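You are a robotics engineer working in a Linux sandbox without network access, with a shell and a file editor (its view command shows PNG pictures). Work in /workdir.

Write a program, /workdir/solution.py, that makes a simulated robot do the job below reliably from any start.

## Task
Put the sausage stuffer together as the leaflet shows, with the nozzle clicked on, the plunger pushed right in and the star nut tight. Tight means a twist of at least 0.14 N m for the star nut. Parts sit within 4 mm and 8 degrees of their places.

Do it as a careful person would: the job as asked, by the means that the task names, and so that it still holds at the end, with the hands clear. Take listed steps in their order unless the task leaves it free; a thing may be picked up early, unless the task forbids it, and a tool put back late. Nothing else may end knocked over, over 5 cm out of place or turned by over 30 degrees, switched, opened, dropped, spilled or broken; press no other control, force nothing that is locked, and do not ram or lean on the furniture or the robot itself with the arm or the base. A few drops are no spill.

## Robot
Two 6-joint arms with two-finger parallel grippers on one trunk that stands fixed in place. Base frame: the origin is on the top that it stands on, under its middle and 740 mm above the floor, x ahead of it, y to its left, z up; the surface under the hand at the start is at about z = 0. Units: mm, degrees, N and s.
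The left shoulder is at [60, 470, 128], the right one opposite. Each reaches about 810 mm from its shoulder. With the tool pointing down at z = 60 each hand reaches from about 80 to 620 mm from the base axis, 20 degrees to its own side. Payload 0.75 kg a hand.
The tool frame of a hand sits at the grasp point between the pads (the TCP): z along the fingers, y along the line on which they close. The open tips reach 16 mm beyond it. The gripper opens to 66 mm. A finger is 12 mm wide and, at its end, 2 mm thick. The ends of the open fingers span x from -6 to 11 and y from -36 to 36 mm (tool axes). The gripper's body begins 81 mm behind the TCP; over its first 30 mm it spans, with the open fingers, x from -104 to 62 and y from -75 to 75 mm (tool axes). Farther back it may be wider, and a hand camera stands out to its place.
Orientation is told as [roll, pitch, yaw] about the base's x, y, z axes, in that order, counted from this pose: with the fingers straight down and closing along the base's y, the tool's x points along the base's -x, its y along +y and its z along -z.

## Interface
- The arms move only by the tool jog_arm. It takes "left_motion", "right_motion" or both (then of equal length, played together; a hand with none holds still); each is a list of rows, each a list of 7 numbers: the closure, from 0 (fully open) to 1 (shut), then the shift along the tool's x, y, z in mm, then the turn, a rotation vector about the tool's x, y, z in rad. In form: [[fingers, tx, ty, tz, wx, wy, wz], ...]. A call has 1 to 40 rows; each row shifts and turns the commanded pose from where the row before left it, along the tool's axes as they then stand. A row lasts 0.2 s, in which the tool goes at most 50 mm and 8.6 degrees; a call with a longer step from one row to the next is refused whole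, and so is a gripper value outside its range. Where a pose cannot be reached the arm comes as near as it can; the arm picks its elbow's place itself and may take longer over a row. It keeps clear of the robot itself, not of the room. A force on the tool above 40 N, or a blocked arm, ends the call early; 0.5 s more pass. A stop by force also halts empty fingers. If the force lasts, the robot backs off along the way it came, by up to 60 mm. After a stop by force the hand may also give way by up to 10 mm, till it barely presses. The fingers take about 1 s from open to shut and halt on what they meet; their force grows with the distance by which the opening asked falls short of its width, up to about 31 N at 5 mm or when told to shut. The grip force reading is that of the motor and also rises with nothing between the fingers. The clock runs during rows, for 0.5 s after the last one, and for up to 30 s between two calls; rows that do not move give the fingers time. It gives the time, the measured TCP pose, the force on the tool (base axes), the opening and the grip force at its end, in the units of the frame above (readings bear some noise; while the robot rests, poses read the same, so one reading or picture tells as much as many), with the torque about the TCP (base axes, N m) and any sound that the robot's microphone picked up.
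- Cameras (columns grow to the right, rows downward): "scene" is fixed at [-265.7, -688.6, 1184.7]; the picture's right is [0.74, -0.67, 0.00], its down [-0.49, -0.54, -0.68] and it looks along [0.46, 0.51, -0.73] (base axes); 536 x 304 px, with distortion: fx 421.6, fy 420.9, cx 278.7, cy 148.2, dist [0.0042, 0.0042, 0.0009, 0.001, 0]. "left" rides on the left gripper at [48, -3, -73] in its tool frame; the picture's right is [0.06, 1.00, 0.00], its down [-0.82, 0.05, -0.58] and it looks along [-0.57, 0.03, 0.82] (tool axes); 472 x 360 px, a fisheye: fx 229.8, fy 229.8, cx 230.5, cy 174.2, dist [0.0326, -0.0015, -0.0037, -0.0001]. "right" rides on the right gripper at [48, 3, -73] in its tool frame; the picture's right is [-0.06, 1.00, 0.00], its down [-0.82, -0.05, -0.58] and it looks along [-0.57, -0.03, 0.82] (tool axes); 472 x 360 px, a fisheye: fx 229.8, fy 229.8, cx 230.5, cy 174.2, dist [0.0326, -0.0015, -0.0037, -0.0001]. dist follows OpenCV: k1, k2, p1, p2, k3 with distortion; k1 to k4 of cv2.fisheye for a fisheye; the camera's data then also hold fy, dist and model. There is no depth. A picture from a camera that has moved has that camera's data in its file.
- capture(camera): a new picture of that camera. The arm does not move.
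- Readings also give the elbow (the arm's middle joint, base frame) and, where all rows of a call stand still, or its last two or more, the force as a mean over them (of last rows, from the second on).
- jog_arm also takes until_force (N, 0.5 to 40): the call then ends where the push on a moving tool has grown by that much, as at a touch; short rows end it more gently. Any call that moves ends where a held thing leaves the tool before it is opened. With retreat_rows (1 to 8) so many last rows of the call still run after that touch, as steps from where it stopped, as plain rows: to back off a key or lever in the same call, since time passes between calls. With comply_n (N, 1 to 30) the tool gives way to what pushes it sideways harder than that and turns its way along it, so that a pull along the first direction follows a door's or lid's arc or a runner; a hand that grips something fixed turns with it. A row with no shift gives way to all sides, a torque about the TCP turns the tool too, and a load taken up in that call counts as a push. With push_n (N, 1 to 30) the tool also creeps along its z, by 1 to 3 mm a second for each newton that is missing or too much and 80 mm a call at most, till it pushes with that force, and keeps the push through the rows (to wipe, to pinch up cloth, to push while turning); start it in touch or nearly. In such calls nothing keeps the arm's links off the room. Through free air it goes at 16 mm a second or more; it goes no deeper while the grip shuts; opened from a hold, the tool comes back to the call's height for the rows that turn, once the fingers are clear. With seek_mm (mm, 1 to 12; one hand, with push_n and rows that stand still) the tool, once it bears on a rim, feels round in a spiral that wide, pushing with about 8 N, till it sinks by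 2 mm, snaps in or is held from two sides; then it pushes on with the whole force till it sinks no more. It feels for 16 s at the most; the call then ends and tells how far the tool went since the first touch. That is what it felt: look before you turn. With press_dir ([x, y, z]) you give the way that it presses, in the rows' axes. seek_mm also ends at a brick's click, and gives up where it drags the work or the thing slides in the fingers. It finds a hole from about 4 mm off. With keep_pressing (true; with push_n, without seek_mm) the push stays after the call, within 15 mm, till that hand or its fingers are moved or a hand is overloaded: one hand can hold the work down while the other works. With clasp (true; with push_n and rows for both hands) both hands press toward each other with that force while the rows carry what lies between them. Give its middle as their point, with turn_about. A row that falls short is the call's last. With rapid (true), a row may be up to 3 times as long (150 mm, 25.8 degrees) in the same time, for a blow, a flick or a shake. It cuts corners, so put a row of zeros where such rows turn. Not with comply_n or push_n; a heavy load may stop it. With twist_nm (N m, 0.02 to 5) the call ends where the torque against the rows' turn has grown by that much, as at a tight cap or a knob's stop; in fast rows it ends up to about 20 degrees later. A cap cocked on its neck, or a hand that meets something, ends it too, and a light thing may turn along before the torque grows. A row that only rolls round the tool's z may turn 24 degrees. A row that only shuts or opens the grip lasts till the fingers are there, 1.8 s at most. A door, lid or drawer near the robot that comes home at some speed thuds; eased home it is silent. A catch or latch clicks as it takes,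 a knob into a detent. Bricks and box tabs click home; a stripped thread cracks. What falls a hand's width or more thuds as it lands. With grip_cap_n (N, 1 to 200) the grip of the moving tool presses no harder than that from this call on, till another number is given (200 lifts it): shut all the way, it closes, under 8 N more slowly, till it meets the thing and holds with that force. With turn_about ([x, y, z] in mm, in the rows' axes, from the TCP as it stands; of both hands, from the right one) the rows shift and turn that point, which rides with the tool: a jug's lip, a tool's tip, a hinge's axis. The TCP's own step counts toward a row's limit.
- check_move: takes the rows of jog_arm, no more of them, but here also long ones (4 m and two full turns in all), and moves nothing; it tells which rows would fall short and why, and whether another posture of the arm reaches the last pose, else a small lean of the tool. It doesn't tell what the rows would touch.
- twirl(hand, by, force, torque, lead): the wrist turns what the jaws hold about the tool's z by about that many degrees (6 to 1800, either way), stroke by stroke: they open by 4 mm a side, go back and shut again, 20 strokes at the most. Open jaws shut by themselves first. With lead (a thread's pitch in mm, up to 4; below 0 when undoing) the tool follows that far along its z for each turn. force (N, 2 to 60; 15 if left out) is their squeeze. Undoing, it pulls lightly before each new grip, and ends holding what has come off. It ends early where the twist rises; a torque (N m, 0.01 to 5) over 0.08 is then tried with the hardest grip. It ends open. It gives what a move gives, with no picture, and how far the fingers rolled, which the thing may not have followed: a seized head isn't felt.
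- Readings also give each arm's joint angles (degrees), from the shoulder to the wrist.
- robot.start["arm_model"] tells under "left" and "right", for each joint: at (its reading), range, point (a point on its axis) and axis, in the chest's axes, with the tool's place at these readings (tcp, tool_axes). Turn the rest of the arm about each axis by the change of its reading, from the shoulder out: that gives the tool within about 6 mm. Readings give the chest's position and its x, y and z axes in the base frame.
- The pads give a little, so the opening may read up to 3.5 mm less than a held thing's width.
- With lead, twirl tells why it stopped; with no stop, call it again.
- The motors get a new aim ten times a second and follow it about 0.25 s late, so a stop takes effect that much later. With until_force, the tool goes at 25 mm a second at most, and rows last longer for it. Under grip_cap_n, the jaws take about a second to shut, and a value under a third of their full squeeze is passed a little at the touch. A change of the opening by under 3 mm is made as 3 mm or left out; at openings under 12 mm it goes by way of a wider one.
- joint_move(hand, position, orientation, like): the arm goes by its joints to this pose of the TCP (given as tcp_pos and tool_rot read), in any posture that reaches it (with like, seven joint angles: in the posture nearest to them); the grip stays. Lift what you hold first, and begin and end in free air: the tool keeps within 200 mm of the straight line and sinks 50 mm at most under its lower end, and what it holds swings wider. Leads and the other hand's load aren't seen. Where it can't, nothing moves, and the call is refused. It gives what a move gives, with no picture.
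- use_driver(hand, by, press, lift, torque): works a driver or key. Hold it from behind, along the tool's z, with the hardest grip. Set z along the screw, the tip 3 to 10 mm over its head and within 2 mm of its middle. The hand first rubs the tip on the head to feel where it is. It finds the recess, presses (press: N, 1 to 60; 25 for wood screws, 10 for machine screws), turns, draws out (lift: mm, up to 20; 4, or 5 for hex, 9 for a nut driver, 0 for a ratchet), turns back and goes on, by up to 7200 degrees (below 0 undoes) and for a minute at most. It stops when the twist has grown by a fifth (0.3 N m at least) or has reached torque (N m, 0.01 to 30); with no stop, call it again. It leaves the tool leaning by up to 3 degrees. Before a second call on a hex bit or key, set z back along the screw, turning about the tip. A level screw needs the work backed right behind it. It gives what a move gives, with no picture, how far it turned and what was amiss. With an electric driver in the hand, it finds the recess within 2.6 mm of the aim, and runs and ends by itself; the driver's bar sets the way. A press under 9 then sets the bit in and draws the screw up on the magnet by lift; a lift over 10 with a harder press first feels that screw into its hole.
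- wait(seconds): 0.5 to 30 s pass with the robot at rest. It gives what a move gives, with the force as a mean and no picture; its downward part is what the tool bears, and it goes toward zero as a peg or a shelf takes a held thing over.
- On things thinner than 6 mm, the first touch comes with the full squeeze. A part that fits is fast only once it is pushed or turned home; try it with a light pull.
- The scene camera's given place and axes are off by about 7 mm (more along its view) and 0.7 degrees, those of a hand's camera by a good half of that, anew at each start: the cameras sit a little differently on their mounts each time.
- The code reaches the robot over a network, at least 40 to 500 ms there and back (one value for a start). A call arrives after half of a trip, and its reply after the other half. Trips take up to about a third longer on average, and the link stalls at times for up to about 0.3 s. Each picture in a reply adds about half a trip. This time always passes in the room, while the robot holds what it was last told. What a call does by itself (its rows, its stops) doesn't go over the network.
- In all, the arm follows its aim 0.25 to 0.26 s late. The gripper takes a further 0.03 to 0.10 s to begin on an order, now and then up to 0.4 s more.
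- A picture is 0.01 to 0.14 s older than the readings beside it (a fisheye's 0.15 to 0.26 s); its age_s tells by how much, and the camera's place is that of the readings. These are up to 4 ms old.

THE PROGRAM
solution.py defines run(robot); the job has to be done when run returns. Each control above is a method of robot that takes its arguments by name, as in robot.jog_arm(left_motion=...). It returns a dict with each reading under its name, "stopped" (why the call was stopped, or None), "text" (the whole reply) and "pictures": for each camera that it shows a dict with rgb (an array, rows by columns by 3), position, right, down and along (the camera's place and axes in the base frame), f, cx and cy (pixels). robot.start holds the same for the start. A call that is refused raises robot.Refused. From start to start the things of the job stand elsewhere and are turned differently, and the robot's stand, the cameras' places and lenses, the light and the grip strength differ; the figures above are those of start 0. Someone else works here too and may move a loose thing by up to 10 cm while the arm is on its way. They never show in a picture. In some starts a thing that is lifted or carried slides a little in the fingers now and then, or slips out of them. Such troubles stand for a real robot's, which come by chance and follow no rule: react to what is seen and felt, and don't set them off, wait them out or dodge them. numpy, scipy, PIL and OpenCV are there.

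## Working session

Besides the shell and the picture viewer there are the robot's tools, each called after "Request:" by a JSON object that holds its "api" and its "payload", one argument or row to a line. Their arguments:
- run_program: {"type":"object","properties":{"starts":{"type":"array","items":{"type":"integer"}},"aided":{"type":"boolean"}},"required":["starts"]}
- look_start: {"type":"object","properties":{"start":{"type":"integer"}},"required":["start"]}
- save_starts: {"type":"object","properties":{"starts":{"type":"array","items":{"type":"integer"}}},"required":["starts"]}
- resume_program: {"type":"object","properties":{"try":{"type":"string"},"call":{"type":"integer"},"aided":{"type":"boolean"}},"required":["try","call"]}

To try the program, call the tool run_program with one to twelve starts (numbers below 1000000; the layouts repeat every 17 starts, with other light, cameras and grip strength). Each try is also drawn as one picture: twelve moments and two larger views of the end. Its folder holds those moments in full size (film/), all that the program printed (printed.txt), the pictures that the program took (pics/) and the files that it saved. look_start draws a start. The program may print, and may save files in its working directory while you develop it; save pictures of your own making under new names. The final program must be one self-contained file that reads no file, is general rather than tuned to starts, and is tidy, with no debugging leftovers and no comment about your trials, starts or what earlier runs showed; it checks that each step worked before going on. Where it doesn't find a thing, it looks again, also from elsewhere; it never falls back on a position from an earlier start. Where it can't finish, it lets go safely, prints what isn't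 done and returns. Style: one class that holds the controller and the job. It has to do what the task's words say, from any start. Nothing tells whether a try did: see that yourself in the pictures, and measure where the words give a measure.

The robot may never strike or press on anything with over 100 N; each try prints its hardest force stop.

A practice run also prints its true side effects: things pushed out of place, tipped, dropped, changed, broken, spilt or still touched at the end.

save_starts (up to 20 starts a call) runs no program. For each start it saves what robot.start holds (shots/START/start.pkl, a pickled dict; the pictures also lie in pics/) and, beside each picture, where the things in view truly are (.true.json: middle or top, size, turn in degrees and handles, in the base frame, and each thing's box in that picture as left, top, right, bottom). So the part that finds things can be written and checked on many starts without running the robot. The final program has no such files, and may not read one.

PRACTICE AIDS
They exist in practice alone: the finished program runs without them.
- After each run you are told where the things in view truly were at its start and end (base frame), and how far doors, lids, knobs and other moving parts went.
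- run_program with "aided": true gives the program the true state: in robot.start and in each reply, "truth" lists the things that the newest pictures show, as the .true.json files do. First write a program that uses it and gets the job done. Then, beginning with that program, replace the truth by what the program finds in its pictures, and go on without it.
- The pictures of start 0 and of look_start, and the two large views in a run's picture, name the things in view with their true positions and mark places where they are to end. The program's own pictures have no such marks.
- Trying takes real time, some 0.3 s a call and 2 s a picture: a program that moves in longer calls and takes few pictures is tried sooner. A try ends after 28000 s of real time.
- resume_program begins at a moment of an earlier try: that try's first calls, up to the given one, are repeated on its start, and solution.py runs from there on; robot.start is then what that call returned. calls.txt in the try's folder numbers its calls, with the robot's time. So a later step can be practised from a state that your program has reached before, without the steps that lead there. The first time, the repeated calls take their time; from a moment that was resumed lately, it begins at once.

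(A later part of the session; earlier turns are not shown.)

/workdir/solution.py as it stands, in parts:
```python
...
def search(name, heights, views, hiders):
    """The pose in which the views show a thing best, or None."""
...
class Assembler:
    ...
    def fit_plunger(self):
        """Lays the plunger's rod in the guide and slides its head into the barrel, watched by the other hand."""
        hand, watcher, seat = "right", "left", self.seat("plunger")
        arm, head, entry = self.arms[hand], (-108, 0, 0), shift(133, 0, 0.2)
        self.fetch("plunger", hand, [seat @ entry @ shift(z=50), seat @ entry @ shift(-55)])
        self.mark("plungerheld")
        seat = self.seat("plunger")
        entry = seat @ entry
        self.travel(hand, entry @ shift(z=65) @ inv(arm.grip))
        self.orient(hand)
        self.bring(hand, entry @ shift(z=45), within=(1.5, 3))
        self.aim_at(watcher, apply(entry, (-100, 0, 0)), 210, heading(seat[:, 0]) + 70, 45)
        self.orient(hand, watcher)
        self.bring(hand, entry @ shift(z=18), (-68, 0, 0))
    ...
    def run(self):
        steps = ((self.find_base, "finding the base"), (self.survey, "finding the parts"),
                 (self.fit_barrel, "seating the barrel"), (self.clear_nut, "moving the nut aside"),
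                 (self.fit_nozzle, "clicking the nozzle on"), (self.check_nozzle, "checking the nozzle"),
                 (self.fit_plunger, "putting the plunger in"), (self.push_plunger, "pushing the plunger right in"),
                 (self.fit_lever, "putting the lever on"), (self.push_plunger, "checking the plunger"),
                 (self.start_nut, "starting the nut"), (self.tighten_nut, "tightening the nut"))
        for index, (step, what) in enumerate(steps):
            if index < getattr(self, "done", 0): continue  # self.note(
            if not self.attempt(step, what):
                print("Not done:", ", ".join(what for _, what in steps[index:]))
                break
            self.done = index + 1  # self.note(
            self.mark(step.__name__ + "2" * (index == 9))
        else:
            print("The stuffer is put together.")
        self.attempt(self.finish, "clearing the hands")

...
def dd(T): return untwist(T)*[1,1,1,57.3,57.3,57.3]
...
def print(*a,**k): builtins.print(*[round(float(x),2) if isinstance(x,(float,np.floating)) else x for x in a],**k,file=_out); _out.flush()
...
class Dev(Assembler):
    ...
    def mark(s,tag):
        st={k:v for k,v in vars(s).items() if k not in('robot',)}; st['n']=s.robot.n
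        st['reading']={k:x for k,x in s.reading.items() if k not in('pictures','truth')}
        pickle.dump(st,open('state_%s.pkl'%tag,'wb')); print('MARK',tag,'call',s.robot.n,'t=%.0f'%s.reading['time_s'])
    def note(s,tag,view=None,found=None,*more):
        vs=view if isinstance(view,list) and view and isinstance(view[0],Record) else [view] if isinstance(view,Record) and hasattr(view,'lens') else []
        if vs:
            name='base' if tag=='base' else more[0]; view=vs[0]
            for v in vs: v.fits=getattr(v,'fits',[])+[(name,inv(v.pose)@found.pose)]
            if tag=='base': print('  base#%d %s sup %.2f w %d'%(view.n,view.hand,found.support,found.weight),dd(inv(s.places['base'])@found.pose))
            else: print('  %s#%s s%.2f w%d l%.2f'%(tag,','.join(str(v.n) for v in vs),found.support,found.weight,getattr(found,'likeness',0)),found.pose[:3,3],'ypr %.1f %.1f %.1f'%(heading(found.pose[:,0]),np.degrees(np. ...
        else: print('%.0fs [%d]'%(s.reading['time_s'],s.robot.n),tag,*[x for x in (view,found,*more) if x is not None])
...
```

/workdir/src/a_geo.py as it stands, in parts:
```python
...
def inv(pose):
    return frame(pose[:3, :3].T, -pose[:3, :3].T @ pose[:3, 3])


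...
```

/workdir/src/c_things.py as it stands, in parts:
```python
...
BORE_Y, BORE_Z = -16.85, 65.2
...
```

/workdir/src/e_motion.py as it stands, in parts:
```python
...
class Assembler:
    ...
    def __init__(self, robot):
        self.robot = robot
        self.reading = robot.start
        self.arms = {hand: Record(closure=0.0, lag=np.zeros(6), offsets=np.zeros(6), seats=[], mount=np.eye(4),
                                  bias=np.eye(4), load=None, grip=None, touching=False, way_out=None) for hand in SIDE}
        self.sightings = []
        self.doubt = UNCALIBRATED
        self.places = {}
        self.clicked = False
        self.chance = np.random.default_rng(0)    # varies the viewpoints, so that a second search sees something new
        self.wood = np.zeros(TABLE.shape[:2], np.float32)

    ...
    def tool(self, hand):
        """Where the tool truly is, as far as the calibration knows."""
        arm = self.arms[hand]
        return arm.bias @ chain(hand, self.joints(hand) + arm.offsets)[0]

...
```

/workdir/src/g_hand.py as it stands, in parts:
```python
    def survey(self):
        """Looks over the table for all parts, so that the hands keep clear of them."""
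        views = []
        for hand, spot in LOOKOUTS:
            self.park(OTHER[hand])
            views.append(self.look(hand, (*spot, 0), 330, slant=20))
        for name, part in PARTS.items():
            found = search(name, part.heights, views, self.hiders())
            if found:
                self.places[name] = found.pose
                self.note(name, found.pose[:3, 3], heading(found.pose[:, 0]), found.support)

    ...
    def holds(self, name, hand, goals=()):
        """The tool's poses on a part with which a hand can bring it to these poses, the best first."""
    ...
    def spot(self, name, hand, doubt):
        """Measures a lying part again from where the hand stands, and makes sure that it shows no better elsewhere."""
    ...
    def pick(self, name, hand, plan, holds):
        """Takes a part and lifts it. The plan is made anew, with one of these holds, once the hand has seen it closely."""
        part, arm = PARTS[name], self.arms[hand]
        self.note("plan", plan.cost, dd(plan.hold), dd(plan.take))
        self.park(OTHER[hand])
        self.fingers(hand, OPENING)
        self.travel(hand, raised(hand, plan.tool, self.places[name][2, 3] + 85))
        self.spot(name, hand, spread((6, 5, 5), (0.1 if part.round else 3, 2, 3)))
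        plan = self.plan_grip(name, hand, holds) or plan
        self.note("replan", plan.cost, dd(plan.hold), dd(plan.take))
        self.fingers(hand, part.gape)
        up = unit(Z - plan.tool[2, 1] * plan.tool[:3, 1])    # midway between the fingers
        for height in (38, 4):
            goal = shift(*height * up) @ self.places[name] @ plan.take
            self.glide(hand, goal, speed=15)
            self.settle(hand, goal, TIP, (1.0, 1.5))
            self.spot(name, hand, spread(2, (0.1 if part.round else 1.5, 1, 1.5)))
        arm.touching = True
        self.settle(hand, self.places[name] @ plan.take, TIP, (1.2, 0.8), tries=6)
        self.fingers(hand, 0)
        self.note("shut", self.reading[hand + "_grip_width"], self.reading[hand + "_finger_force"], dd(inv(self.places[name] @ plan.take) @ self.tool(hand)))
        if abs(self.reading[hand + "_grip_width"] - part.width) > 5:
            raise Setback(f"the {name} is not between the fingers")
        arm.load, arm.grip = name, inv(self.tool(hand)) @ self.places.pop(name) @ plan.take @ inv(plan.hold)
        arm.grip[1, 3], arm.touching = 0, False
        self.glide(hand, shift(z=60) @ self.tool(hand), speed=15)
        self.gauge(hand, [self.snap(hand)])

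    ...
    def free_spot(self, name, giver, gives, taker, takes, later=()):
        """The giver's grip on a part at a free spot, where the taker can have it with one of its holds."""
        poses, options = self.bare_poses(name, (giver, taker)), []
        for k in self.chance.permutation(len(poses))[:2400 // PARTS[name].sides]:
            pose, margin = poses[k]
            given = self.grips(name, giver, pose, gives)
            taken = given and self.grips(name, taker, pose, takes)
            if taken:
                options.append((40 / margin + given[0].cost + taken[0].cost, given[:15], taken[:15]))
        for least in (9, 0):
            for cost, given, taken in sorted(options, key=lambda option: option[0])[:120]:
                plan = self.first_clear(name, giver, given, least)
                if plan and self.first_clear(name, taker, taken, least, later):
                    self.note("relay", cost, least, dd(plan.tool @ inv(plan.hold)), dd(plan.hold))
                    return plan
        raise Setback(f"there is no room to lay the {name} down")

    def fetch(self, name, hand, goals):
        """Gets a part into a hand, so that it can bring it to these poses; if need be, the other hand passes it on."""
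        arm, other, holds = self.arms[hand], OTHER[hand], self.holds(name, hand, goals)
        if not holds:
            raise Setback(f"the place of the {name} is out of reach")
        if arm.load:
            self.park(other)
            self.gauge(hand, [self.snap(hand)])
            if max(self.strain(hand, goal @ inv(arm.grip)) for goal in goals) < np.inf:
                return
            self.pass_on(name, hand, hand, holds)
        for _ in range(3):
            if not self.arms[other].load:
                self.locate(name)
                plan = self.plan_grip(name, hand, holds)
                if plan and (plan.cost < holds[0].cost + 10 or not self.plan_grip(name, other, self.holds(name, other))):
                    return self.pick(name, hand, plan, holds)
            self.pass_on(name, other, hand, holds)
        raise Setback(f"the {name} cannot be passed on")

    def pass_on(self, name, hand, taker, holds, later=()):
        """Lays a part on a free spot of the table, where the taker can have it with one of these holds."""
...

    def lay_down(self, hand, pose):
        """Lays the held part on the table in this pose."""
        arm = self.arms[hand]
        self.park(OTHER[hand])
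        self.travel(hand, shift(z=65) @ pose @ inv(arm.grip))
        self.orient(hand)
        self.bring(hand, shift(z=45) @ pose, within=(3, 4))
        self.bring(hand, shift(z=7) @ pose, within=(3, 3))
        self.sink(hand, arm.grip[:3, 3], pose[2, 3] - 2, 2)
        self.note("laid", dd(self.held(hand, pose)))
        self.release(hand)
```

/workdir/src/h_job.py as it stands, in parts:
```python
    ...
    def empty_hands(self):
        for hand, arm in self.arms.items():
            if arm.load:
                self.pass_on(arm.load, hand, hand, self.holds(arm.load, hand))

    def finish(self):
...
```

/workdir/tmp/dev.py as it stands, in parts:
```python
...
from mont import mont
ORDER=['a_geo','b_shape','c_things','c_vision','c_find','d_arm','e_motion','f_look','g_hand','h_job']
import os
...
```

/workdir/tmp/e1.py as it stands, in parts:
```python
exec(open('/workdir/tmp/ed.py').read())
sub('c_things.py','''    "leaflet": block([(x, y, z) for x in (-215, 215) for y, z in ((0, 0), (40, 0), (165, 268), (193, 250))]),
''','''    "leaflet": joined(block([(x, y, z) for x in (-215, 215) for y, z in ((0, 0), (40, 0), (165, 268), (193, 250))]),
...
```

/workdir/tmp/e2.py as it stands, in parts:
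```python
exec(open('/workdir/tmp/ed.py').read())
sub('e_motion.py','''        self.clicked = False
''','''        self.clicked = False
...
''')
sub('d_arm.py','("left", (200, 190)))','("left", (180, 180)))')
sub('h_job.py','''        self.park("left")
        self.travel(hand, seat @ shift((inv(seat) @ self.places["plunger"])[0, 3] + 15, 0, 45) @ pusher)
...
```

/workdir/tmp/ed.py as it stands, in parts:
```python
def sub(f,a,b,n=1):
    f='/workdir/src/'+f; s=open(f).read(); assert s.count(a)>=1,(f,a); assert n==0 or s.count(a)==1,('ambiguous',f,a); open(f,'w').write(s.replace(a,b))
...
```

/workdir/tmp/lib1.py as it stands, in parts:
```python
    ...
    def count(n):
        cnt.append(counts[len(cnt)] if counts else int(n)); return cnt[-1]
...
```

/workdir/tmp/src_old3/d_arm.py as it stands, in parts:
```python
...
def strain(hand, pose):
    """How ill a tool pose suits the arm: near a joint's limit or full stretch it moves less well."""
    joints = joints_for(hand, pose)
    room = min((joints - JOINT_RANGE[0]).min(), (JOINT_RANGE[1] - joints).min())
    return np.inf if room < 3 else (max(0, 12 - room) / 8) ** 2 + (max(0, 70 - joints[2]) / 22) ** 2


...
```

```bash
cd /workdir && sed -n 347,420p runs/034_start24/dbg.txt | grep -v "base#\|bias\|   sink" | sed 's/  */ /g' | cut -c1-190
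```

```text
MARK leverheld call 563 t=828
 gauge#99 s0.88 w164 l0.00 [401.7 80.7 138. ] ypr 144.1 0.8 -0.0 lever 23.5 [ 0.7 0.4 -0.3 0. -0.1 0.1]
839s [571] bring [ 1.2 -0.1 -1.1 -0.2 -0.6 0.1] [ 1.3 -0.3 -2.3] [0.6, -0.7, -4.5]
839s [571] aim 30 60 228.0
 gauge#100,101 s0.86 w236 l0.00 [400. 81.9 120.5] ypr 144.5 0.2 1.3 lever 23.5 [ 0.2 0. 0.3 1.4 -0. 0.1]
849s [578] bring [-0.1 -0. 0.5 0.1 -0.3 0.1] [-0.1 -0.3 -0. ] [-5.4, 6.9, -4.1]
 gauge#102,103 s0.87 w235 l0.00 [400.3 81.6 111.8] ypr 144.3 2.4 0.9 lever 23.5 [-0.1 -0. 0.7 0.7 -0.1 -0.1]
852s [582] over [-0.3 -0.7 10.2]
861s [593] bring [ 0.5 0.5 1.5 -0.1 -0.3 0.1] [0.6 0.2 0.9] [-2.8, 2.9, -2.7]
 gauge#104,105 s0.88 w236 l0.00 [399.7 81.9 106.6] ypr 144.5 2.4 0.8 lever 23.5 [-0.1 0.1 -0.1 0.7 0.1 -0. ]
863s [597] over [-0.6 -0.2 5. ]
869s [603] wig 0 [ 0.1 -0.6 -4.5]
870s [605] wig 2.5 [ 2.6 0.9 -7.3]
870s [605] wig -2.5 [ 2.6 0.9 -7.3]
870s [605] wig 0 [ 2.6 0.9 -7.3]
 gauge#106,107 s0.88 w224 l0.00 [403. 82. 94.9] ypr 144.4 1.1 0.1 lever 23.5 [-0.2 0.3 0.5 -0.3 1.5 -0.4]
873s [609] on [ 2.2 0.2 -4.2]
 gauge#108,109 s0.85 w209 l0.00 [402.8 81.9 80.9] ypr 143.9 -2.5 -1.0 lever 23.5 [ 0. -0.2 0.7 -0.4 4.9 0.2]
881s [620] down [-1.7 -1.2 3. -1.2 2.6 -0.4] [-3.4, 3.9, 6.0]
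 part#110,111 s0.89 w261 l0.00 [403.1 82.2 80.4] ypr 143.5 -2.5 3.0 lever [-1.8 -1.6 2.6 2.9 2.5 -1. ]
Setback while putting the lever on: the lever does not sit in its place
904s [636] aim 0 20 300.0
 located#112 s0.89 w136 l0.84 [402.8 82.3 79.4] ypr 143.3 -2.6 0.4 lever
906s [639] plan 0.08 [ 2.1 0. 12.4 -179.8 0. 7.9] [ 2.1 0. 12.4 -179.8 0. 7.9]
 spot#113 s0.95 w151 l0.91 [402.5 81.8 80.3] ypr 143.3 -2.3 0.7 lever
915s [643] replan 0.09 [ 2.1 0. 12.4 -179.8 0. 7.9] [ 2.1 0. 12.4 -179.8 0. 7.9]
 spot#114 s0.95 w145 l0.93 [402.1 81.8 80.3] ypr 143.3 -2.5 1.0 lever
 spot#115 s0.91 w176 l0.94 [402.5 81.5 79.9] ypr 143.3 -2.6 1.3 lever
930s [658] shut 23.5 26.6 [-1.1 0.6 0.4 -0. 0. -0.2]
 gauge#116 s0.89 w129 l0.00 [401.8 82.7 131.1] ypr 143.2 -1.8 1.2 lever 23.5 [-0.3 0.4 0.3 0.2 -0. 0.1]
MARK leverheld call 661 t=933
```

```bash
cd /workdir && sed -n 498,700p runs/034_start24/dbg.txt | grep -v "base#\|bias\|   sink" | sed 's/  */ /g' | cut -c1-170 | head -90
```

```text
Setback INJECT lay down nut
1029s [755] aim 0 20 380.0
1037s [758] aim 0 20 380.0
1040s [761] relay 1.14 9 [ 125. 170. 11. -0. -0. -165.] [ -2.5 -0.1 13.5 -0.6 150.6 -0.1]
 gauge#137 s0.63 w46 l0.00 [126.7 169.2 75.2] ypr -169.9 -0.0 0.4 nut 30.5 [ 0.6 0.1 -1. 0.5 -0.6 -5. ]
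 gauge9#137 s0.63 w46 l0.00 [127. 169.3 75.4] ypr -168.8 0.1 -0.2 nut 30.5 [ 0.3 0.1 -0.8 -0.2 -0.8 -4. ]
1054s [765] bring [-0.4 1.5 0.4 0.3 0.2 -0.5] [-0.4 1.5 0.4] [0.1, -0.1, 3.2]
1056s [766] bring [ 0.1 -0. -0.2 -0.2 -0.1 -0. ] [ 0.1 -0. -0.2] [1.0, -1.2, 1.4]
1058s [769] laid [ 2. -1.9 0.2 -1.4 -0.6 0.1]
1065s [773] aim 15 10 300.0
 located#138 s0.89 w27 l0.95 [123.8 171.4 10.7] ypr 7.3 0.1 -0.2 nut
1072s [776] plan 1.96 [ -2.9 0. 13.1 0. 150. 0. ] [ 2.9 -0. 13.1 -173.9 0. 46.6]
 spot#139 s0.76 w53 l1.00 [122.8 171.4 10.6] ypr 8.8 -0.7 0.2 nut
1082s [780] replan 1.96 [ -2.9 0. 13.1 0. 150. 0. ] [ 2.9 -0. 13.1 -173.9 0. 46.6]
 spot#140 s0.74 w64 l1.00 [122.5 171. 10.8] ypr 9.1 -1.0 0.2 nut
 spot#141 s0.67 w79 l0.98 [122.8 171.2 11.6] ypr 9.4 -1.0 -0.4 nut
1092s [790] shut 31.1 26.7 [ 0.8 -1.1 -0.2 -0.1 0.2 -0.2]
 gauge#142 s0.70 w50 l0.00 [122.1 172.7 68.4] ypr -171.1 2.0 -0.5 nut 31.1 [-0.1 0.4 0.3 -0.7 -0.9 -0.6]
MARK nutheld call 793 t=1095
 gauge#143 s0.71 w54 l0.00 [492.4 15.8 148.8] ypr -66.6 -1.4 0.1 nut 31.1 [-0.3 -0.8 -0.1 0.5 0.4 0.2]
1109s [803] bring [ 0.3 -0.3 0.5 0.1 -0.3 -0. ] [ 0.4 -0.3 0.5] [9.5, -9.1, 0.4]
1109s [803] aim 30 70 228.0
 gauge#144,145 s0.64 w65 l0.00 [489.6 20.2 129. ] ypr -68.2 0.1 0.1 nut 31.1 [-0.6 0.4 0.5 0.2 0.1 -1.7]
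 gauge9#144,145 s0.64 w67 l0.00 [489.6 20.2 128.9] ypr -66.5 0.0 0.3 nut 31.1 [-0.6 0.4 0.4 0.4 0.2 -0.1]
1122s [812] bring [-0.3 -0.5 -1. 0.3 -0.6 -0.1] [-0.2 -0.5 -1. ] [-2.7, 0.8, -0.4]
 gauge#146,147 s0.68 w70 l0.00 [489.8 18.1 112.9] ypr -68.0 1.2 0.5 nut 31.1 [-0.4 -0.4 0.7 -0. -0.2 -1.9]
 gauge9#146,147 s0.67 w70 l0.00 [489.8 18.1 112.9] ypr -68.1 1.2 0.4 nut 31.1 [-0.3 -0.4 0.6 -0.1 -0.1 -2. ]
1124s [816] over [-0.1 -0.1 7.9]
1133s [826] bring [ 0.2 1. -5.8 -0.1 0.4 0.1] [ 0.1 1. -5.8] [5.7, -6.1, 1.5]
 gauge#148,149 s0.68 w69 l0.00 [490.4 19. 104.7] ypr -64.7 -0.8 -0.2 nut 31.1 [ 0. 0. -0.3 -0. 0.2 2. ]
 gauge9#148,149 s0.68 w69 l0.00 [490.4 19. 104.7] ypr -64.8 -0.8 -0.3 nut 31.1 [ 0. -0. -0.3 -0.1 0.2 1.9]
1135s [830] over [ 0.2 1.1 -0.3]
1144s [840] bring [ 0. -0.2 -0.2 0.1 0.4 -0.6] [-0. -0.2 -0.2] [1.4, -0.6, -1.3]
 gauge#150,151 s0.67 w68 l0.00 [490.2 17.1 108.5] ypr -67.4 -0.2 -0.1 nut 31.1 [ 0.8 -0.1 -1.5 -0.2 -0.1 -0.4]
 gauge9#150,151 s0.67 w68 l0.00 [490.2 17.1 108.5] ypr -67.6 -0.2 -0.0 nut 31.1 [ 0.9 -0.1 -1.5 -0.1 -0.2 -0.6]
1146s [844] over [ 0. -0.9 3.5]
1154s [854] bring [0.5 1.4 0.9 0. 0.3 0.1] [0.5 1.4 0.9] [5.6, -4.8, 0.6]
 gauge#152,153 s0.64 w66 l0.00 [491.1 18.8 109.7] ypr -66.7 -0.7 -0.2 nut 31.1 [ 0.1 0.3 0.1 0.1 -0.1 -0.1]
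 gauge9#152,153 s0.64 w67 l0.00 [491.2 18.7 109.6] ypr -65.2 -0.8 0.0 nut 31.1 [0.2 0.4 0. 0.3 0. 1.3]
1156s [858] over [0.9 0.8 4.7]
1162s [864] wig 0 [ 1.3 0.9 -1.3]
1163s [866] wig 2.5 [13.7 11.4 -7.8]
1163s [866] wig -2.5 [13.7 11.4 -7.8]
1163s [866] wig 0 [13.7 11.4 -7.8]
 gauge#154,155 s0.63 w64 l0.00 [504.2 29.6 97.5] ypr -65.4 -0.3 -0.5 nut 31.1 [-0.4 -0. 0.7 0. -0.3 0.3]
 gauge9#154,155 s0.63 w64 l0.00 [504.4 29.6 97.5] ypr -62.7 -0.4 -0.1 nut 31.1 [-0.4 0.2 0.7 0.4 -0.3 3. ]
1166s [870] on [13.6 12. -7.5]
1172s [876] bring [-0.5 0.5 -0.6 -0.1 0.1 -0.2] [-0.5 0.5 -0.6] [7.3, -6.7, -0.5]
 gauge#156,157 s0.69 w71 l0.00 [490. 18.6 114.1] ypr -63.9 -0.4 0.5 nut 31.1 [ 0.5 -0. -0.2 0.2 0.4 2.2]
 gauge9#156,157 s0.69 w72 l0.00 [490. 18.6 114.1] ypr -63.7 -0.4 0.8 nut 31.1 [ 0.5 0. -0.3 0.4 0.5 2.4]
1174s [880] over [-0.1 0.6 9.1]
1178s [883] bring [ 0.2 -0. -0.1 0.3 -0.5 0.1] [ 0.3 0. -0.1] [2.7, -0.9, 0.9]
 gauge#158,159 s0.63 w65 l0.00 [490.4 17.4 109.7] ypr -64.8 0.5 0.2 nut 31.1 [-0.2 0.1 0.4 0. -0.4 1.7]
 gauge9#158,159 s0.63 w66 l0.00 [490.4 17.5 109.7] ypr -64.4 0.5 0.2 nut 31.1 [-0.2 0.2 0.4 0. -0.4 2.1]
1180s [887] over [ 0.4 -0.7 4.7]
1189s [897] bring [-1.2 0.2 1.9 0.3 -0.1 -0.1] [-1.1 0.3 1.9] [-4.5, 3.5, -1.9]
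 gauge#160,161 s0.66 w69 l0.00 [490.5 19.3 110.6] ypr -71.1 -0.1 -0.1 nut 31.1 [ 0.1 0.1 -0.8 -0.5 0.3 -4.5]
 gauge9#160,161 s0.64 w68 l0.00 [490.3 19.5 110.7] ypr -68.7 -0.1 0.1 nut 31.1 [-0.1 0.1 -0.7 -0.3 0.4 -2.1]
1191s [901] over [0.3 1.3 5.6]
1199s [911] bring [-0.4 0.1 -0.8 0.4 -0.4 -0.2] [-0.3 0.2 -0.8] [2.5, -3.1, -2.6]
 gauge#162,163 s0.67 w69 l0.00 [489.8 18.3 109. ] ypr -69.4 0.1 0.3 nut 31.1 [-0.4 -0.1 -0.1 -0.1 0.4 -2.7]
 gauge9#162,163 s0.64 w66 l0.00 [489.9 18.3 108.8] ypr -63.7 0.3 0.6 nut 31.1 [-0.3 -0.1 -0.2 0.3 0.3 3.1]
1202s [915] over [-0.2 0.3 4. ]
1208s [923] wig 0 [-1.7 0.6 -1.7]
1213s [929] wig 2.5 [ 8.8 10.4 -7.5]
1213s [929] wig -2.5 [ 8.8 10.4 -7.5]
1213s [929] wig 0 [ 8.8 10.4 -7.5]
 gauge#164,165 s0.66 w66 l0.00 [499.9 28.5 97.2] ypr -63.1 0.4 0.2 nut 31.1 [ 1.6 0.1 0.5 0.9 -0.7 5.3]
 gauge9#164,165 s0.65 w64 l0.00 [499.9 28.6 97.2] ypr -63.7 0.3 -0.4 nut 31.1 [ 1.5 0.2 0.5 0.3 -0.7 4.7]
1216s [933] on [ 9.4 10.9 -7.8]
1220s [937] bring [ 0.5 -0.2 -1. 0.2 -0.4 -0.2] [ 0.6 -0.2 -1. ] [2.2, -0.4, 0.3]
 gauge#166,167 s0.68 w72 l0.00 [487.5 20.3 113.9] ypr -65.7 -0.5 0.3 nut 31.1 [-0.6 0.1 -0.4 -0.2 0.6 0.5]
 gauge9#166,167 s0.69 w73 l0.00 [487.5 20.3 113.9] ypr -65.7 -0.6 0.1 nut 31.1 [-0.7 0.1 -0.4 -0.4 0.6 0.5]
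1222s [941] over [-1.8 1.5 8.9]
1232s [952] bring [ 0.3 -0.3 -0.2 -0.1 -0.2 0. ] [ 0.3 -0.3 -0.2] [-0.2, 0.8, -0.3]
 gauge#168,169 s0.67 w69 l0.00 [490.7 16.2 108.1] ypr -67.7 -0.6 -0.8 nut 31.1 [ 0.3 0.1 0.1 -0.3 -0.3 -0.9]
 gauge9#168,169 s0.67 w69 l0.00 [490.7 16.2 108.1] ypr -67.7 -0.6 -0.9 nut 31.1 [ 0.3 0.2 0. -0.4 -0.3 -0.8]
1234s [956] over [ 1.2 -2.6 3.1]
1243s [966] bring [ 0.9 0.7 1. -0.2 0.1 -0. ] [0.9 0.7 1. ] [-0.8, -0.1, 1.7]
 gauge#170,171 s0.65 w67 l0.00 [489.8 18.5 109.8] ypr -68.9 2.0 -0.1 nut 31.1 [ 0.1 -0.4 0.1 -0.2 -2.1 -2.7]
 gauge9#170,171 s0.65 w67 l0.00 [489.9 18.4 109.6] ypr -68.5 1.9 -0.2 nut 31.1 [ 0.3 -0.3 -0.1 -0.3 -1.9 -2.3]
1245s [970] over [ 0.7 -0.8 4.8]
1250s [975] bring [ 0.2 0.1 -0.8 0.1 -0.1 0.1] [ 0.2 0.1 -0.8] [0.5, 0.1, -0.1]
 gauge#172,173 s0.66 w68 l0.00 [489.3 19.2 107.8] ypr -64.8 0.3 -0.4 nut 31.1 [ 0.2 -0. -0.3 -0.5 -0.2 1.6]
 gauge9#172,173 s0.65 w67 l0.00 [489.3 19.3 107.9] ypr -64.6 0.1 -0.1 nut 31.1 [ 0.1 0. -0.2 -0.1 -0. 1.8]
1252s [979] over [-0. 0.2 2.8]
1256s [984] wig 0 [-1.1 1.2 -1.1]
1262s [991] wig 2.5 [ 4.2 0.6 -1.6]
1266s [996] wig -2.5 [ 4.4 -6.2 -1.9]
1268s [999] wig 0 [ 6.2 -8. -2. ]
```

```bash
cd /workdir && sed -n 700,940p runs/034_start24/dbg.txt | grep -v "base#\|bias\|   sink\|gauge9\|bring" | sed 's/  */ /g' | cut -c1-130 | head -120; cat tmp/sv.py
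```

```text
 gauge#174,175 s0.59 w61 l0.00 [497.2 9.2 100.9] ypr -68.2 -2.2 -1.5 nut 31.1 [-0.7 -0. 0.5 -0.7 4.3 -3.7]
1270s [1003] on [ 6.2 -8.1 -4.1]
 gauge#176,177 s0.61 w62 l0.00 [490.3 20.2 117.2] ypr -67.9 -0.6 0.2 nut 31.1 [-0.8 0.1 1.1 0.3 0.2 -1.1]
1276s [1010] over [-0.7 1.3 12.2]
 gauge#178,179 s0.62 w63 l0.00 [491.2 18.6 109.6] ypr -65.6 0.3 0.4 nut 31.1 [-0.4 -0.3 0.2 0. 0.3 0.6]
1285s [1021] over [ 0.3 -0.4 4.6]
1291s [1028] wig 0 [ 1.2 0.9 -1.7]
1294s [1032] wig 2.5 [12.6 11.9 -3. ]
1298s [1037] wig -2.5 [ 7.7 8.9 -8. ]
1298s [1037] wig 0 [ 7.7 8.9 -8. ]
 gauge#180,181 s0.64 w63 l0.00 [498. 26.7 97.7] ypr -66.2 -0.9 0.0 nut 31.1 [ 0.1 0.2 -0. 0.2 0.1 -1. ]
1300s [1041] on [ 7.4 9.2 -7.3]
 gauge#182,183 s0.62 w62 l0.00 [489.5 16.8 116.1] ypr -65.8 -0.0 0.2 nut 31.1 [ 0.3 -0.1 -0.7 0.1 -0.2 0.8]
1306s [1047] over [ 0.4 -0.3 11.1]
 gauge#184,185 s0.65 w66 l0.00 [489.3 17.4 108.4] ypr -66.4 0.5 -0.0 nut 31.1 [ 0.2 -0.1 0.3 -0. -0. -0. ]
1317s [1061] over [0.2 0.1 3.4]
1320s [1065] wig 0 [-1.4 -1.1 -1.4]
1323s [1068] wig 2.5 [ 8.3 6.1 -1.6]
1326s [1072] wig -2.5 [-0.6 -3.7 -1.6]
1329s [1076] wig 0 [ 0.5 -5.1 -1.6]
 gauge#186,187 s0.61 w62 l0.00 [490.4 13.8 103.7] ypr -66.2 1.6 -0.5 nut 31.1 [-0.4 0.1 0.3 0.1 -0.1 -0.5]
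1331s [1080] on [-0.1 -4.1 -1.3]
 gauge#188,189 s0.63 w64 l0.00 [491. 16.7 117.5] ypr -65.1 -0.5 -0.1 nut 31.1 [ 0.1 -0.6 -1. 0.1 -0.1 1. ]
1336s [1086] over [-0.1 -0.3 12.5]
 gauge#190,191 s0.59 w60 l0.00 [491.6 17.1 108.6] ypr -68.3 -0.3 0.9 nut 31.1 [-0.5 0.3 0.8 0.8 0.7 -1.9]
1344s [1096] over [0.8 0.2 3.6]
 gauge#192,193 s0.57 w57 l0.00 [492.1 15.4 108. ] ypr -67.0 -0.6 -0.3 nut 31.1 [ 0.6 0.1 -0.5 -0.4 -0.1 -0.5]
1355s [1110] over [ 1. -1.6 3. ]
 gauge#194,195 s0.63 w65 l0.00 [490.6 19.4 112.7] ypr -63.7 1.2 0.0 nut 31.1 [-0.9 0.2 1.2 -0.3 -0.3 2.8]
1366s [1124] over [-0.3 2.1 7.7]
1371s [1130] wig 0 [-0.1 1.3 6.3]
1374s [1134] wig 2.5 [12.4 11.6 6.1]
1380s [1141] wig -2.5 [ 2. 0.2 -1.8]
1383s [1146] wig 0 [ 3.6 -0.9 -1.5]
 gauge#196,197 s0.59 w60 l0.00 [494.1 16.9 104.3] ypr -64.7 0.5 0.3 nut 31.1 [-0.2 -0.2 0.1 -0.1 0.3 -0.8]
1386s [1150] on [ 3.7 -0.8 -0.7]
Setback while starting the nut: the nut does not go on the stud
 gauge#198 s0.67 w50 l0.00 [494.8 16.2 167.2] ypr -64.3 1.4 0.9 nut 31.1 [ 1.2 0.4 -1.5 0.5 -0. 0. ]
MARK nutheld call 1158 t=1400
 gauge#199 s0.69 w51 l0.00 [489.5 17.7 158.3] ypr -66.7 0.5 -0.2 nut 31.1 [ 0. -0. 0.3 -0.3 -0. -0.3]
1404s [1162] aim 30 70 228.0
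 gauge#200,201 s0.64 w65 l0.00 [490.4 16.9 123.4] ypr -66.1 -0.0 -0.5 nut 31.1 [-0. -0. 0.5 -0.3 -0.2 0.8]
 gauge#202,203 s0.64 w65 l0.00 [489.8 18.3 115.3] ypr -67.2 -0.0 0.3 nut 31.1 [-0.7 -0.4 0.1 0.2 0.2 -1. ]
1418s [1174] over [-0.2 0.2 10.3]
 gauge#204,205 s0.65 w69 l0.00 [490.9 18.7 109. ] ypr -62.8 -0.3 -0.2 nut 31.1 [-0.1 0.1 -0.1 -0.1 -0. 3.8]
1430s [1189] over [0.8 0.7 4. ]
 gauge#206,207 s0.66 w69 l0.00 [490.5 18.1 108.5] ypr -65.0 0.4 -0.4 nut 31.1 [ 0.4 0.1 -0. 0.1 -0.3 0.8]
1435s [1195] over [ 0.4 -0.1 3.5]
1442s [1204] wig 0 [ 0.2 -0.4 -5.7]
1446s [1209] wig 2.5 [ 0.2 -0.4 -5.9]
1450s [1214] wig -2.5 [ 0.1 -0.5 -5.8]
1457s [1223] wig 0 [-0. -0.6 -6.2]
 gauge#208,209 s0.66 w67 l0.00 [490.5 17.5 100. ] ypr -64.9 1.1 -0.7 nut 31.1 [ 0.2 0. -0.3 0.6 -1.8 1.6]
1459s [1227] on [-0.1 -0.3 -5. ]
 part#210,211 s0.66 w89 l0.00 [490.3 18.5 99.8] ypr -84.8 0.8 -0.1 nut [-0.8 -0.2 8.1 0.1 -0.7 5. ]
MARK start_nut call 1236 t=1470
 spot#212 s0.72 w64 l0.91 [491.1 16.7 98.6] ypr -84.2 1.1 -0.1 nut
# usage: sv.py run idx... ; draws logged views with their fits
exec(open('/workdir/tmp/dev.py').read())
a=sys.argv[1:]; s=2; cols=3; half=None
while a[0][0]=='-':
    if a[0]=='-s': s=int(a[1])
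    if a[0]=='-c': cols=int(a[1])
    if a[0]=='-w': half=[int(x) for x in a[1].split(',')]
    a=a[2:]
ims=[]
for x in a:
    if 'start' in x: d=pickle.load(open(f'/workdir/runs/{x}/log.pkl','rb')); continue
    raw=x.endswith('r'); v=d['views'][int(x.rstrip('r'))]
    im=draw(v,[] if raw else [(SHAPES[n],v.pose@T) for n,T in dict(getattr(v,'fits',[])).items()],s,mask=not raw)
    if half: im=np.ascontiguousarray(im[half[1]*s:half[3]*s,half[0]*s:half[2]*s])
    cv2.putText(im,x,(5,18),0,.6,(0,255,255),2); ims.append(im)
mont(ims,'/workdir/tmp/a.png',min(cols,len(ims)))
```

```bash
cd /workdir && cat > tmp/tidy.py <<'EOF'
import re, glob, ast, sys
files=['a_geo','b_shape','c_things','c_vision','c_find','d_arm','e_motion','f_look','g_hand','h_job']
text=''.join(open(f'/workdir/src/{f}.py').read() for f in files)
out=[]
for line in text.split('\n'):
    s=line.strip()
    if s.startswith(('self.note(','self.mark(')) or '# self.note(' in s: continue
    out.append(line)
text='\n'.join(out)
tree=ast.parse(text)
assert 'note(' not in text and 'dd(' not in text.replace('add(','') and 'mark(' not in text
# unused locals and names
for fn in [n for n in ast.walk(tree) if isinstance(n,ast.FunctionDef)]:
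    stores={n.id for n in ast.walk(fn) if isinstance(n,ast.Name) and isinstance(n.ctx,ast.Store)}|{a.arg for a in fn.args.args}
    loads={n.id for n in ast.walk(fn) if isinstance(n,ast.Name) and isinstance(n.ctx,ast.Load)}
    for x in stores-loads-{'_','self'}: print('unused local',fn.name,x)
names=set(re.findall(r'[A-Za-z_]\w*',text))
for x in names:
    if len(re.findall(r'\b'+x+r'\b',text))==1 and re.search(r'^(\s*def %s\b|%s\s*=)'%(x,x),text,re.M): print('unused name',x)
print('lines',text.count('\n'),'longest',max(map(len,out)))
open(sys.argv[1] if len(sys.argv)>1 else '/workdir/solution.py','w').write(text)
EOF
cat tmp/ed.py
python3 - <<'EOF'
exec(open('/workdir/tmp/ed.py').read())
sub('g_hand.py','''            if found:
                self.note("located", view, found, name)
''','''            if found: self.note("located", view, found, name)  # self.note(
''')
EOF
python3 tmp/tidy.py
```

```text
def sub(f,a,b,n=1):
    f='/workdir/src/'+f; s=open(f).read(); assert s.count(a)>=1,(f,a); assert n==0 or s.count(a)==1,('ambiguous',f,a); open(f,'w').write(s.replace(a,b))
def block(f,a,b,new):
    f='/workdir/src/'+f; s=open(f).read(); i=s.index(a); j=s.index(b,i+1) if b else len(s); open(f,'w').write(s[:i]+new+s[j:])
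unused local free_spot cost
unused name __init__
lines 1539 longest 144
```

```bash
cd /workdir && for r in runs/0*; do if [ -f $r/dbg.txt ]; then n=$(grep -a "Setback.*\(left the tool\|slipped\|does not show in the fingers\)" $r/dbg.txt | sed 's/stopped in //; s/; the comm.*//; s/Setback while //' | cut -c1-100 | tr '\n' '|'); t=$(grep -ac thud $r/dbg.txt); [ -n "$n" ] && echo "$(basename $r) thud=$t $n"; fi; done; ls runs | wc -l
```

```text
025_start4 thud=0 <run_path>.Setback: row 7 (left hand): the held thing left the tool|
030_start1 thud=0 putting the lever on: row 7 (right hand): the held thing left the tool|
030_start4 thud=0 moving the nut aside: the nut does not show in the fingers|moving the nut aside: the nut does not show in the fingers|moving the nut aside: the nut does not show in the fingers|
031_start11 thud=0 putting the plunger in: row 7 (right hand): the held thing left the tool|
031_start12 thud=0 starting the nut: the nut does not show in the fingers|
031_start17 thud=0 moving the nut aside: the nut does not show in the fingers|moving the nut aside: the nut does not show in the fingers|moving the nut aside: the nut does not show in the fingers|moving the nut aside: the nut does not show in the fingers|
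031_start19 thud=1 clicking the nozzle on: row 7 (left hand): the held thing left the tool|putting the lever on: row 4 (left hand): the held thing left the tool|
033_start22 thud=0 putting the lever on: row 7 (right hand): the held thing left the tool|
033_start24 thud=0 putting the plunger in: the plunger does not show in the fingers|putting the plunger in: the plunger does not show in the fingers|putting the plunger in: the plunger does not show in the fingers|putting the plunger in: the plunger does not show in the fingers|
033_start25 thud=0 seating the barrel: row 7 (left hand): the held thing left the tool|starting the nut: the nut does not show in the fingers|
033_start29 thud=0 starting the nut: the nut does not show in the fingers|
033_start30 thud=0 seating the barrel: row 6 (left hand): the held thing left the tool|putting the lever on: row 6 (right hand): the held thing left the tool|
034_start24 thud=0 putting the lever on: row 7 (left hand): the held thing left the tool|
034_start27 thud=1 putting the plunger in: row 7 (right hand): the held thing left the tool|
49
```

```bash
cd /workdir && cp -r src tmp/src_old5 && python3 - <<'EOF'
exec(open('/workdir/tmp/ed.py').read())
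sub('d_arm.py','''load=None, grip=None, touching=False, way_out=None)''','''load=None, grip=None, source=None, touching=False, way_out=None)''')
sub('g_hand.py','''        arm.grip[1, 3], arm.touching = 0, False
''','''        arm.grip[1, 3], arm.touching, arm.source = 0, False, self.tool(hand) @ arm.grip
''')
sub('g_hand.py','''            self.pass_on(name, hand, hand, holds)
        for _ in range(3):''','''            self.put_back(hand)
        for _ in range(3):''')
sub('g_hand.py','''    def lay_down(self, hand, pose):''','''    def put_back(self, hand):
        """Lays the held part where it was taken from; one that came off the base goes to a free spot."""
        arm = self.arms[hand]
        if arm.source[2, 3] < BORE_Z - 10 and self.strain(hand, arm.source @ inv(arm.grip)) < np.inf:
            self.lay_down(hand, arm.source)
        else:
            self.pass_on(arm.load, hand, hand, self.holds(arm.load, hand))

    def lay_down(self, hand, pose):''')
sub('h_job.py','''                self.pass_on(arm.load, hand, hand, self.holds(arm.load, hand))
''','''                self.put_back(hand)
''')
sub('g_hand.py','for cost, given, taken in sorted','for _, given, taken in sorted')
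sub('g_hand.py','self.note("relay", cost, least','self.note("relay", _, least')
EOF
python3 tmp/tidy.py
```

```text
unused local free_spot cost
unused name __init__
lines 1539 longest 144
Traceback (most recent call last):
  File "<stdin>", line 2, in <module>
  File "<string>", line 2, in sub
AssertionError: ('/workdir/src/d_arm.py', 'load=None, grip=None, touching=False, way_out=None)')
```

Request:
{"api": "run_program", "payload": {
  "starts": [35,36,37,38,39,40,41,42]
}}

```text
start 35: the program ran to its end; ended at 1475 s after 872 calls; force stops 0; side effects: none; picture: runs/035_start35/film.png
truly, at the start (base frame, mm): stuffer barrel middle [238.0, 155.0, 42.0], turned 30.0 degrees; plunger middle [207.0, -64.0, 33.0], turned -109.0 degrees; stuffer lever middle [388.0, -239.0, 8.0], turned -69.0 degrees; sausage nozzle middle [289.0, 354.0, 30.0], turned -108.0 degrees; star nut middle [447.0, 273.0, 11.0], turned 78.0 degrees; plunger rest middle [210.0, -57.0, 14.0], turned -109.0 degrees; nozzle rest middle [289.0, 348.0, 13.0], turned -88.0 degrees; barrel rest middle [234.0, 155.0, 15.0], turned -60.0 degrees; lever rest middle [411.0, -235.0, 8.0], turned -169.0 degrees
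truly, at the end (base frame, mm): stuffer barrel middle [419.0, 119.0, 68.0], turned -1.0 degrees; plunger middle [420.0, 58.0, 68.0], turned -90.0 degrees; stuffer lever middle [401.0, -19.0, 78.0], turned 143.0 degrees; sausage nozzle middle [419.0, 225.0, 68.0], turned -178.0 degrees; star nut middle [490.0, -85.0, 93.0], turned 90.0 degrees; nozzle rest middle [289.0, 348.0, 13.0], turned -88.0 degrees; lever rest middle [411.0, -235.0, 8.0], turned -169.0 degrees; barrel rest middle [234.0, 155.0, 15.0], turned -60.0 degrees
The stuffer is put together.

start 36: the program ran to its end; ended at 1108 s after 732 calls; force stops 0; side effects: none; picture: runs/035_start36/film.png
truly, at the start (base frame, mm): stuffer barrel middle [192.0, 253.0, 42.0], turned 30.0 degrees; plunger middle [279.0, -96.0, 33.0], turned -53.0 degrees; stuffer lever middle [455.0, -230.0, 8.0], turned -106.0 degrees; sausage nozzle middle [327.0, 401.0, 30.0], turned -75.0 degrees; star nut middle [550.0, 393.0, 11.0], turned -100.0 degrees; plunger rest middle [274.0, -90.0, 14.0], turned -53.0 degrees; lever rest middle [496.0, -181.0, 8.0], turned -160.0 degrees; nozzle rest middle [330.0, 397.0, 13.0], turned -55.0 degrees; barrel rest middle [188.0, 253.0, 15.0], turned -60.0 degrees
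truly, at the end (base frame, mm): stuffer barrel middle [419.0, 219.0, 68.0], turned -1.0 degrees; plunger middle [420.0, 158.0, 68.0], turned -90.0 degrees; stuffer lever middle [401.0, 80.0, 78.0], turned 143.0 degrees; sausage nozzle middle [419.0, 325.0, 68.0], turned -178.0 degrees; star nut middle [490.0, 15.0, 93.0], turned -98.0 degrees; nozzle rest middle [330.0, 397.0, 13.0], turned -55.0 degrees; barrel rest middle [189.0, 253.0, 15.0], turned -60.0 degrees; lever rest middle [495.0, -181.0, 8.0], turned -160.0 degrees; plunger rest middle [275.0, -89.0, 14.0], turned -53.0 degrees
The stuffer is put together.

start 37: the program ran to its end; ended at 1491 s after 830 calls; force stops 0; side effects: none; picture: runs/035_start37/film.png
truly, at the start (base frame, mm): stuffer barrel middle [271.0, 120.0, 42.0], turned 2.0 degrees; plunger middle [296.0, -127.0, 33.0], turned -96.0 degrees; stuffer lever middle [434.0, -319.0, 6.0], turned 108.0 degrees; sausage nozzle middle [367.0, 385.0, 30.0], turned -99.0 degrees; star nut middle [489.0, 254.0, 11.0], turned -128.0 degrees; plunger rest middle [297.0, -119.0, 14.0], turned -96.0 degrees; barrel rest middle [267.0, 121.0, 15.0], turned -88.0 degrees; nozzle rest middle [368.0, 380.0, 13.0], turned -79.0 degrees; lever rest middle [546.0, -272.0, 8.0], turned 175.0 degrees; leaflet middle [681.0, 48.0, 133.0], turned -81.0 degrees
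truly, at the end (base frame, mm): stuffer barrel middle [419.0, 119.0, 68.0], turned -1.0 degrees; plunger middle [420.0, 59.0, 68.0], turned -90.0 degrees; stuffer lever middle [401.0, -20.0, 78.0], turned 143.0 degrees; sausage nozzle middle [419.0, 225.0, 68.0], turned -32.0 degrees; star nut middle [490.0, -85.0, 93.0], turned 152.0 degrees; nozzle rest middle [368.0, 380.0, 13.0], turned -79.0 degrees; lever rest middle [546.0, -272.0, 8.0], turned 175.0 degrees; plunger rest middle [297.0, -119.0, 14.0], turned -96.0 degrees; barrel rest middle [268.0, 121.0, 15.0], turned -88.0 degrees
The stuffer is put together.

start 38: the program ran to its end; ended at 1691 s after 863 calls; force stops 0; side effects: none; picture: runs/035_start38/film.png
truly, at the start (base frame, mm): stuffer barrel middle [100.0, 159.0, 42.0], turned 22.0 degrees; plunger middle [123.0, -172.0, 33.0], turned -117.0 degrees; stuffer lever middle [393.0, -205.0, 6.0], turned -175.0 degrees; sausage nozzle middle [195.0, 370.0, 30.0], turned -108.0 degrees; star nut middle [376.0, 300.0, 11.0], turned 18.0 degrees; nozzle rest middle [195.0, 364.0, 13.0], turned -88.0 degrees; leaflet middle [608.0, 157.0, 133.0], turned -90.0 degrees; plunger rest middle [126.0, -165.0, 14.0], turned -117.0 degrees; barrel rest middle [96.0, 159.0, 15.0], turned -68.0 degrees; lever rest middle [380.0, -290.0, 8.0], turned 180.0 degrees
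truly, at the end (base frame, mm): stuffer barrel middle [319.0, 119.0, 68.0], turned -179.0 degrees; plunger middle [320.0, 58.0, 68.0], turned -89.0 degrees; stuffer lever middle [301.0, -18.0, 78.0], turned 143.0 degrees; sausage nozzle middle [319.0, 225.0, 68.0], turned -180.0 degrees; star nut middle [390.0, -85.0, 93.0], turned -139.0 degrees; nozzle rest middle [193.0, 363.0, 13.0], turned -92.0 degrees; lever rest middle [380.0, -290.0, 8.0], turned 180.0 degrees; meat basin middle [580.0, 580.0, 36.0], turned -90.0 degrees; plunger rest middle [125.0, -164.0, 14.0], turned -118.0 degrees; barrel rest middle [96.0, 160.0, 15.0], turned -68.0 degrees
The stuffer is put together.

start 39: the program ran to its end; ended at 1760 s after 981 calls; force stops 0; side effects: none; picture: runs/035_start39/film.png
truly, at the start (base frame, mm): stuffer barrel middle [147.0, 215.0, 42.0], turned 33.0 degrees; plunger middle [250.0, -101.0, 33.0], turned -94.0 degrees; stuffer lever middle [415.0, -196.0, 8.0], turned 88.0 degrees; sausage nozzle middle [243.0, 424.0, 30.0], turned -145.0 degrees; star nut middle [377.0, 412.0, 11.0], turned -124.0 degrees; nozzle rest middle [239.0, 419.0, 13.0], turned -125.0 degrees; leaflet middle [589.0, 257.0, 133.0], turned -82.0 degrees; barrel rest middle [143.0, 215.0, 15.0], turned -57.0 degrees; meat basin middle [630.0, 630.0, 36.0], turned -90.0 degrees; lever rest middle [430.0, -240.0, 8.0], turned -180.0 degrees
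truly, at the end (base frame, mm): stuffer barrel middle [369.0, 169.0, 68.0], turned -1.0 degrees; plunger middle [370.0, 108.0, 68.0], turned -90.0 degrees; stuffer lever middle [350.0, 31.0, 78.0], turned 143.0 degrees; sausage nozzle middle [369.0, 275.0, 68.0], turned -178.0 degrees; star nut middle [440.0, -35.0, 93.0], turned -20.0 degrees; nozzle rest middle [238.0, 419.0, 13.0], turned -129.0 degrees; lever rest middle [430.0, -240.0, 8.0], turned -180.0 degrees; barrel rest middle [143.0, 215.0, 15.0], turned -57.0 degrees; leaflet middle [589.0, 257.0, 133.0], turned -82.0 degrees; plunger rest middle [249.0, -94.0, 14.0], turned -93.0 degrees
Setback while pushing the plunger right in: the plunger does not sit in its place
Setback while starting the nut: the nut has moved
The stuffer is put together.

start 40: the program ran to its end; ended at 1361 s after 887 calls; force stops 0; side effects: none; picture: runs/035_start40/film.png
truly, at the start (base frame, mm): stuffer barrel middle [224.0, 174.0, 42.0], turned 21.0 degrees; plunger middle [223.0, -130.0, 33.0], turned -115.0 degrees; stuffer lever middle [480.0, -390.0, 8.0], turned -141.0 degrees; sausage nozzle middle [268.0, 372.0, 30.0], turned -141.0 degrees; star nut middle [458.0, 276.0, 11.0], turned 172.0 degrees; nozzle rest middle [265.0, 367.0, 13.0], turned -121.0 degrees; plunger rest middle [226.0, -123.0, 14.0], turned -115.0 degrees; barrel rest middle [220.0, 174.0, 15.0], turned -69.0 degrees; leaflet middle [662.0, 73.0, 133.0], turned -83.0 degrees
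truly, at the end (base frame, mm): stuffer barrel middle [419.0, 119.0, 68.0], turned -1.0 degrees; plunger middle [419.0, 58.0, 68.0], turned -90.0 degrees; stuffer lever middle [400.0, -21.0, 78.0], turned 144.0 degrees; sausage nozzle middle [419.0, 225.0, 68.0], turned -179.0 degrees; star nut middle [490.0, -85.0, 93.0], turned 153.0 degrees; nozzle rest middle [265.0, 368.0, 13.0], turned -122.0 degrees; lever rest middle [551.0, -314.0, 8.0], turned -167.0 degrees; plunger rest middle [225.0, -123.0, 14.0], turned -115.0 degrees
Setback while seating the barrel: the barrel's collar rests on the cradle
The stuffer is put together.

start 41: the program ran to its end; ended at 1382 s after 839 calls; force stops 0; side effects: none; picture: runs/035_start41/film.png
truly, at the start (base frame, mm): stuffer barrel middle [227.0, 212.0, 42.0], turned 33.0 degrees; plunger middle [199.0, -20.0, 33.0], turned -66.0 degrees; stuffer lever middle [431.0, -126.0, 6.0], turned -136.0 degrees; sausage nozzle middle [463.0, 399.0, 30.0], turned -146.0 degrees; star nut middle [547.0, 420.0, 11.0], turned -43.0 degrees; nozzle rest middle [460.0, 395.0, 13.0], turned -126.0 degrees; barrel rest middle [223.0, 212.0, 15.0], turned -57.0 degrees; leaflet middle [649.0, 166.0, 133.0], turned -92.0 degrees
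truly, at the end (base frame, mm): stuffer barrel middle [419.0, 219.0, 68.0], turned -1.0 degrees; plunger middle [420.0, 159.0, 68.0], turned -90.0 degrees; stuffer lever middle [401.0, 79.0, 78.0], turned 144.0 degrees; sausage nozzle middle [419.0, 326.0, 66.0], turned 172.0 degrees; star nut middle [490.0, 15.0, 93.0], turned -33.0 degrees; nozzle rest middle [460.0, 395.0, 13.0], turned -126.0 degrees; barrel rest middle [224.0, 212.0, 15.0], turned -56.0 degrees; lever rest middle [485.0, -195.0, 8.0], turned -178.0 degrees
Setback while moving the nut aside: the nut has moved
The stuffer is put together.

start 42: the program ran to its end; ended at 1239 s after 826 calls; force stops 0; side effects: none; picture: runs/035_start42/film.png
truly, at the start (base frame, mm): stuffer barrel middle [226.0, 270.0, 42.0], turned 13.0 degrees; plunger middle [308.0, -53.0, 33.0], turned -78.0 degrees; stuffer lever middle [487.0, -272.0, 6.0], turned 174.0 degrees; sausage nozzle middle [402.0, 488.0, 30.0], turned -80.0 degrees; star nut middle [512.0, 366.0, 11.0], turned 94.0 degrees; barrel rest middle [222.0, 272.0, 15.0], turned -77.0 degrees; nozzle rest middle [405.0, 483.0, 13.0], turned -61.0 degrees; leaflet middle [699.0, 200.0, 133.0], turned -90.0 degrees; plunger rest middle [306.0, -45.0, 14.0], turned -78.0 degrees
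truly, at the end (base frame, mm): stuffer barrel middle [419.0, 219.0, 68.0], turned -1.0 degrees; plunger middle [420.0, 158.0, 68.0], turned -90.0 degrees; stuffer lever middle [402.0, 81.0, 78.0], turned 144.0 degrees; sausage nozzle middle [419.0, 325.0, 68.0], turned -47.0 degrees; star nut middle [490.0, 15.0, 93.0], turned 140.0 degrees; nozzle rest middle [405.0, 483.0, 13.0], turned -61.0 degrees; barrel rest middle [222.0, 272.0, 15.0], turned -77.0 degrees; lever rest middle [480.0, -190.0, 8.0], turned 180.0 degrees
Setback while seating the barrel: the barrel's collar rests on the cradle
The stuffer is put together.
```

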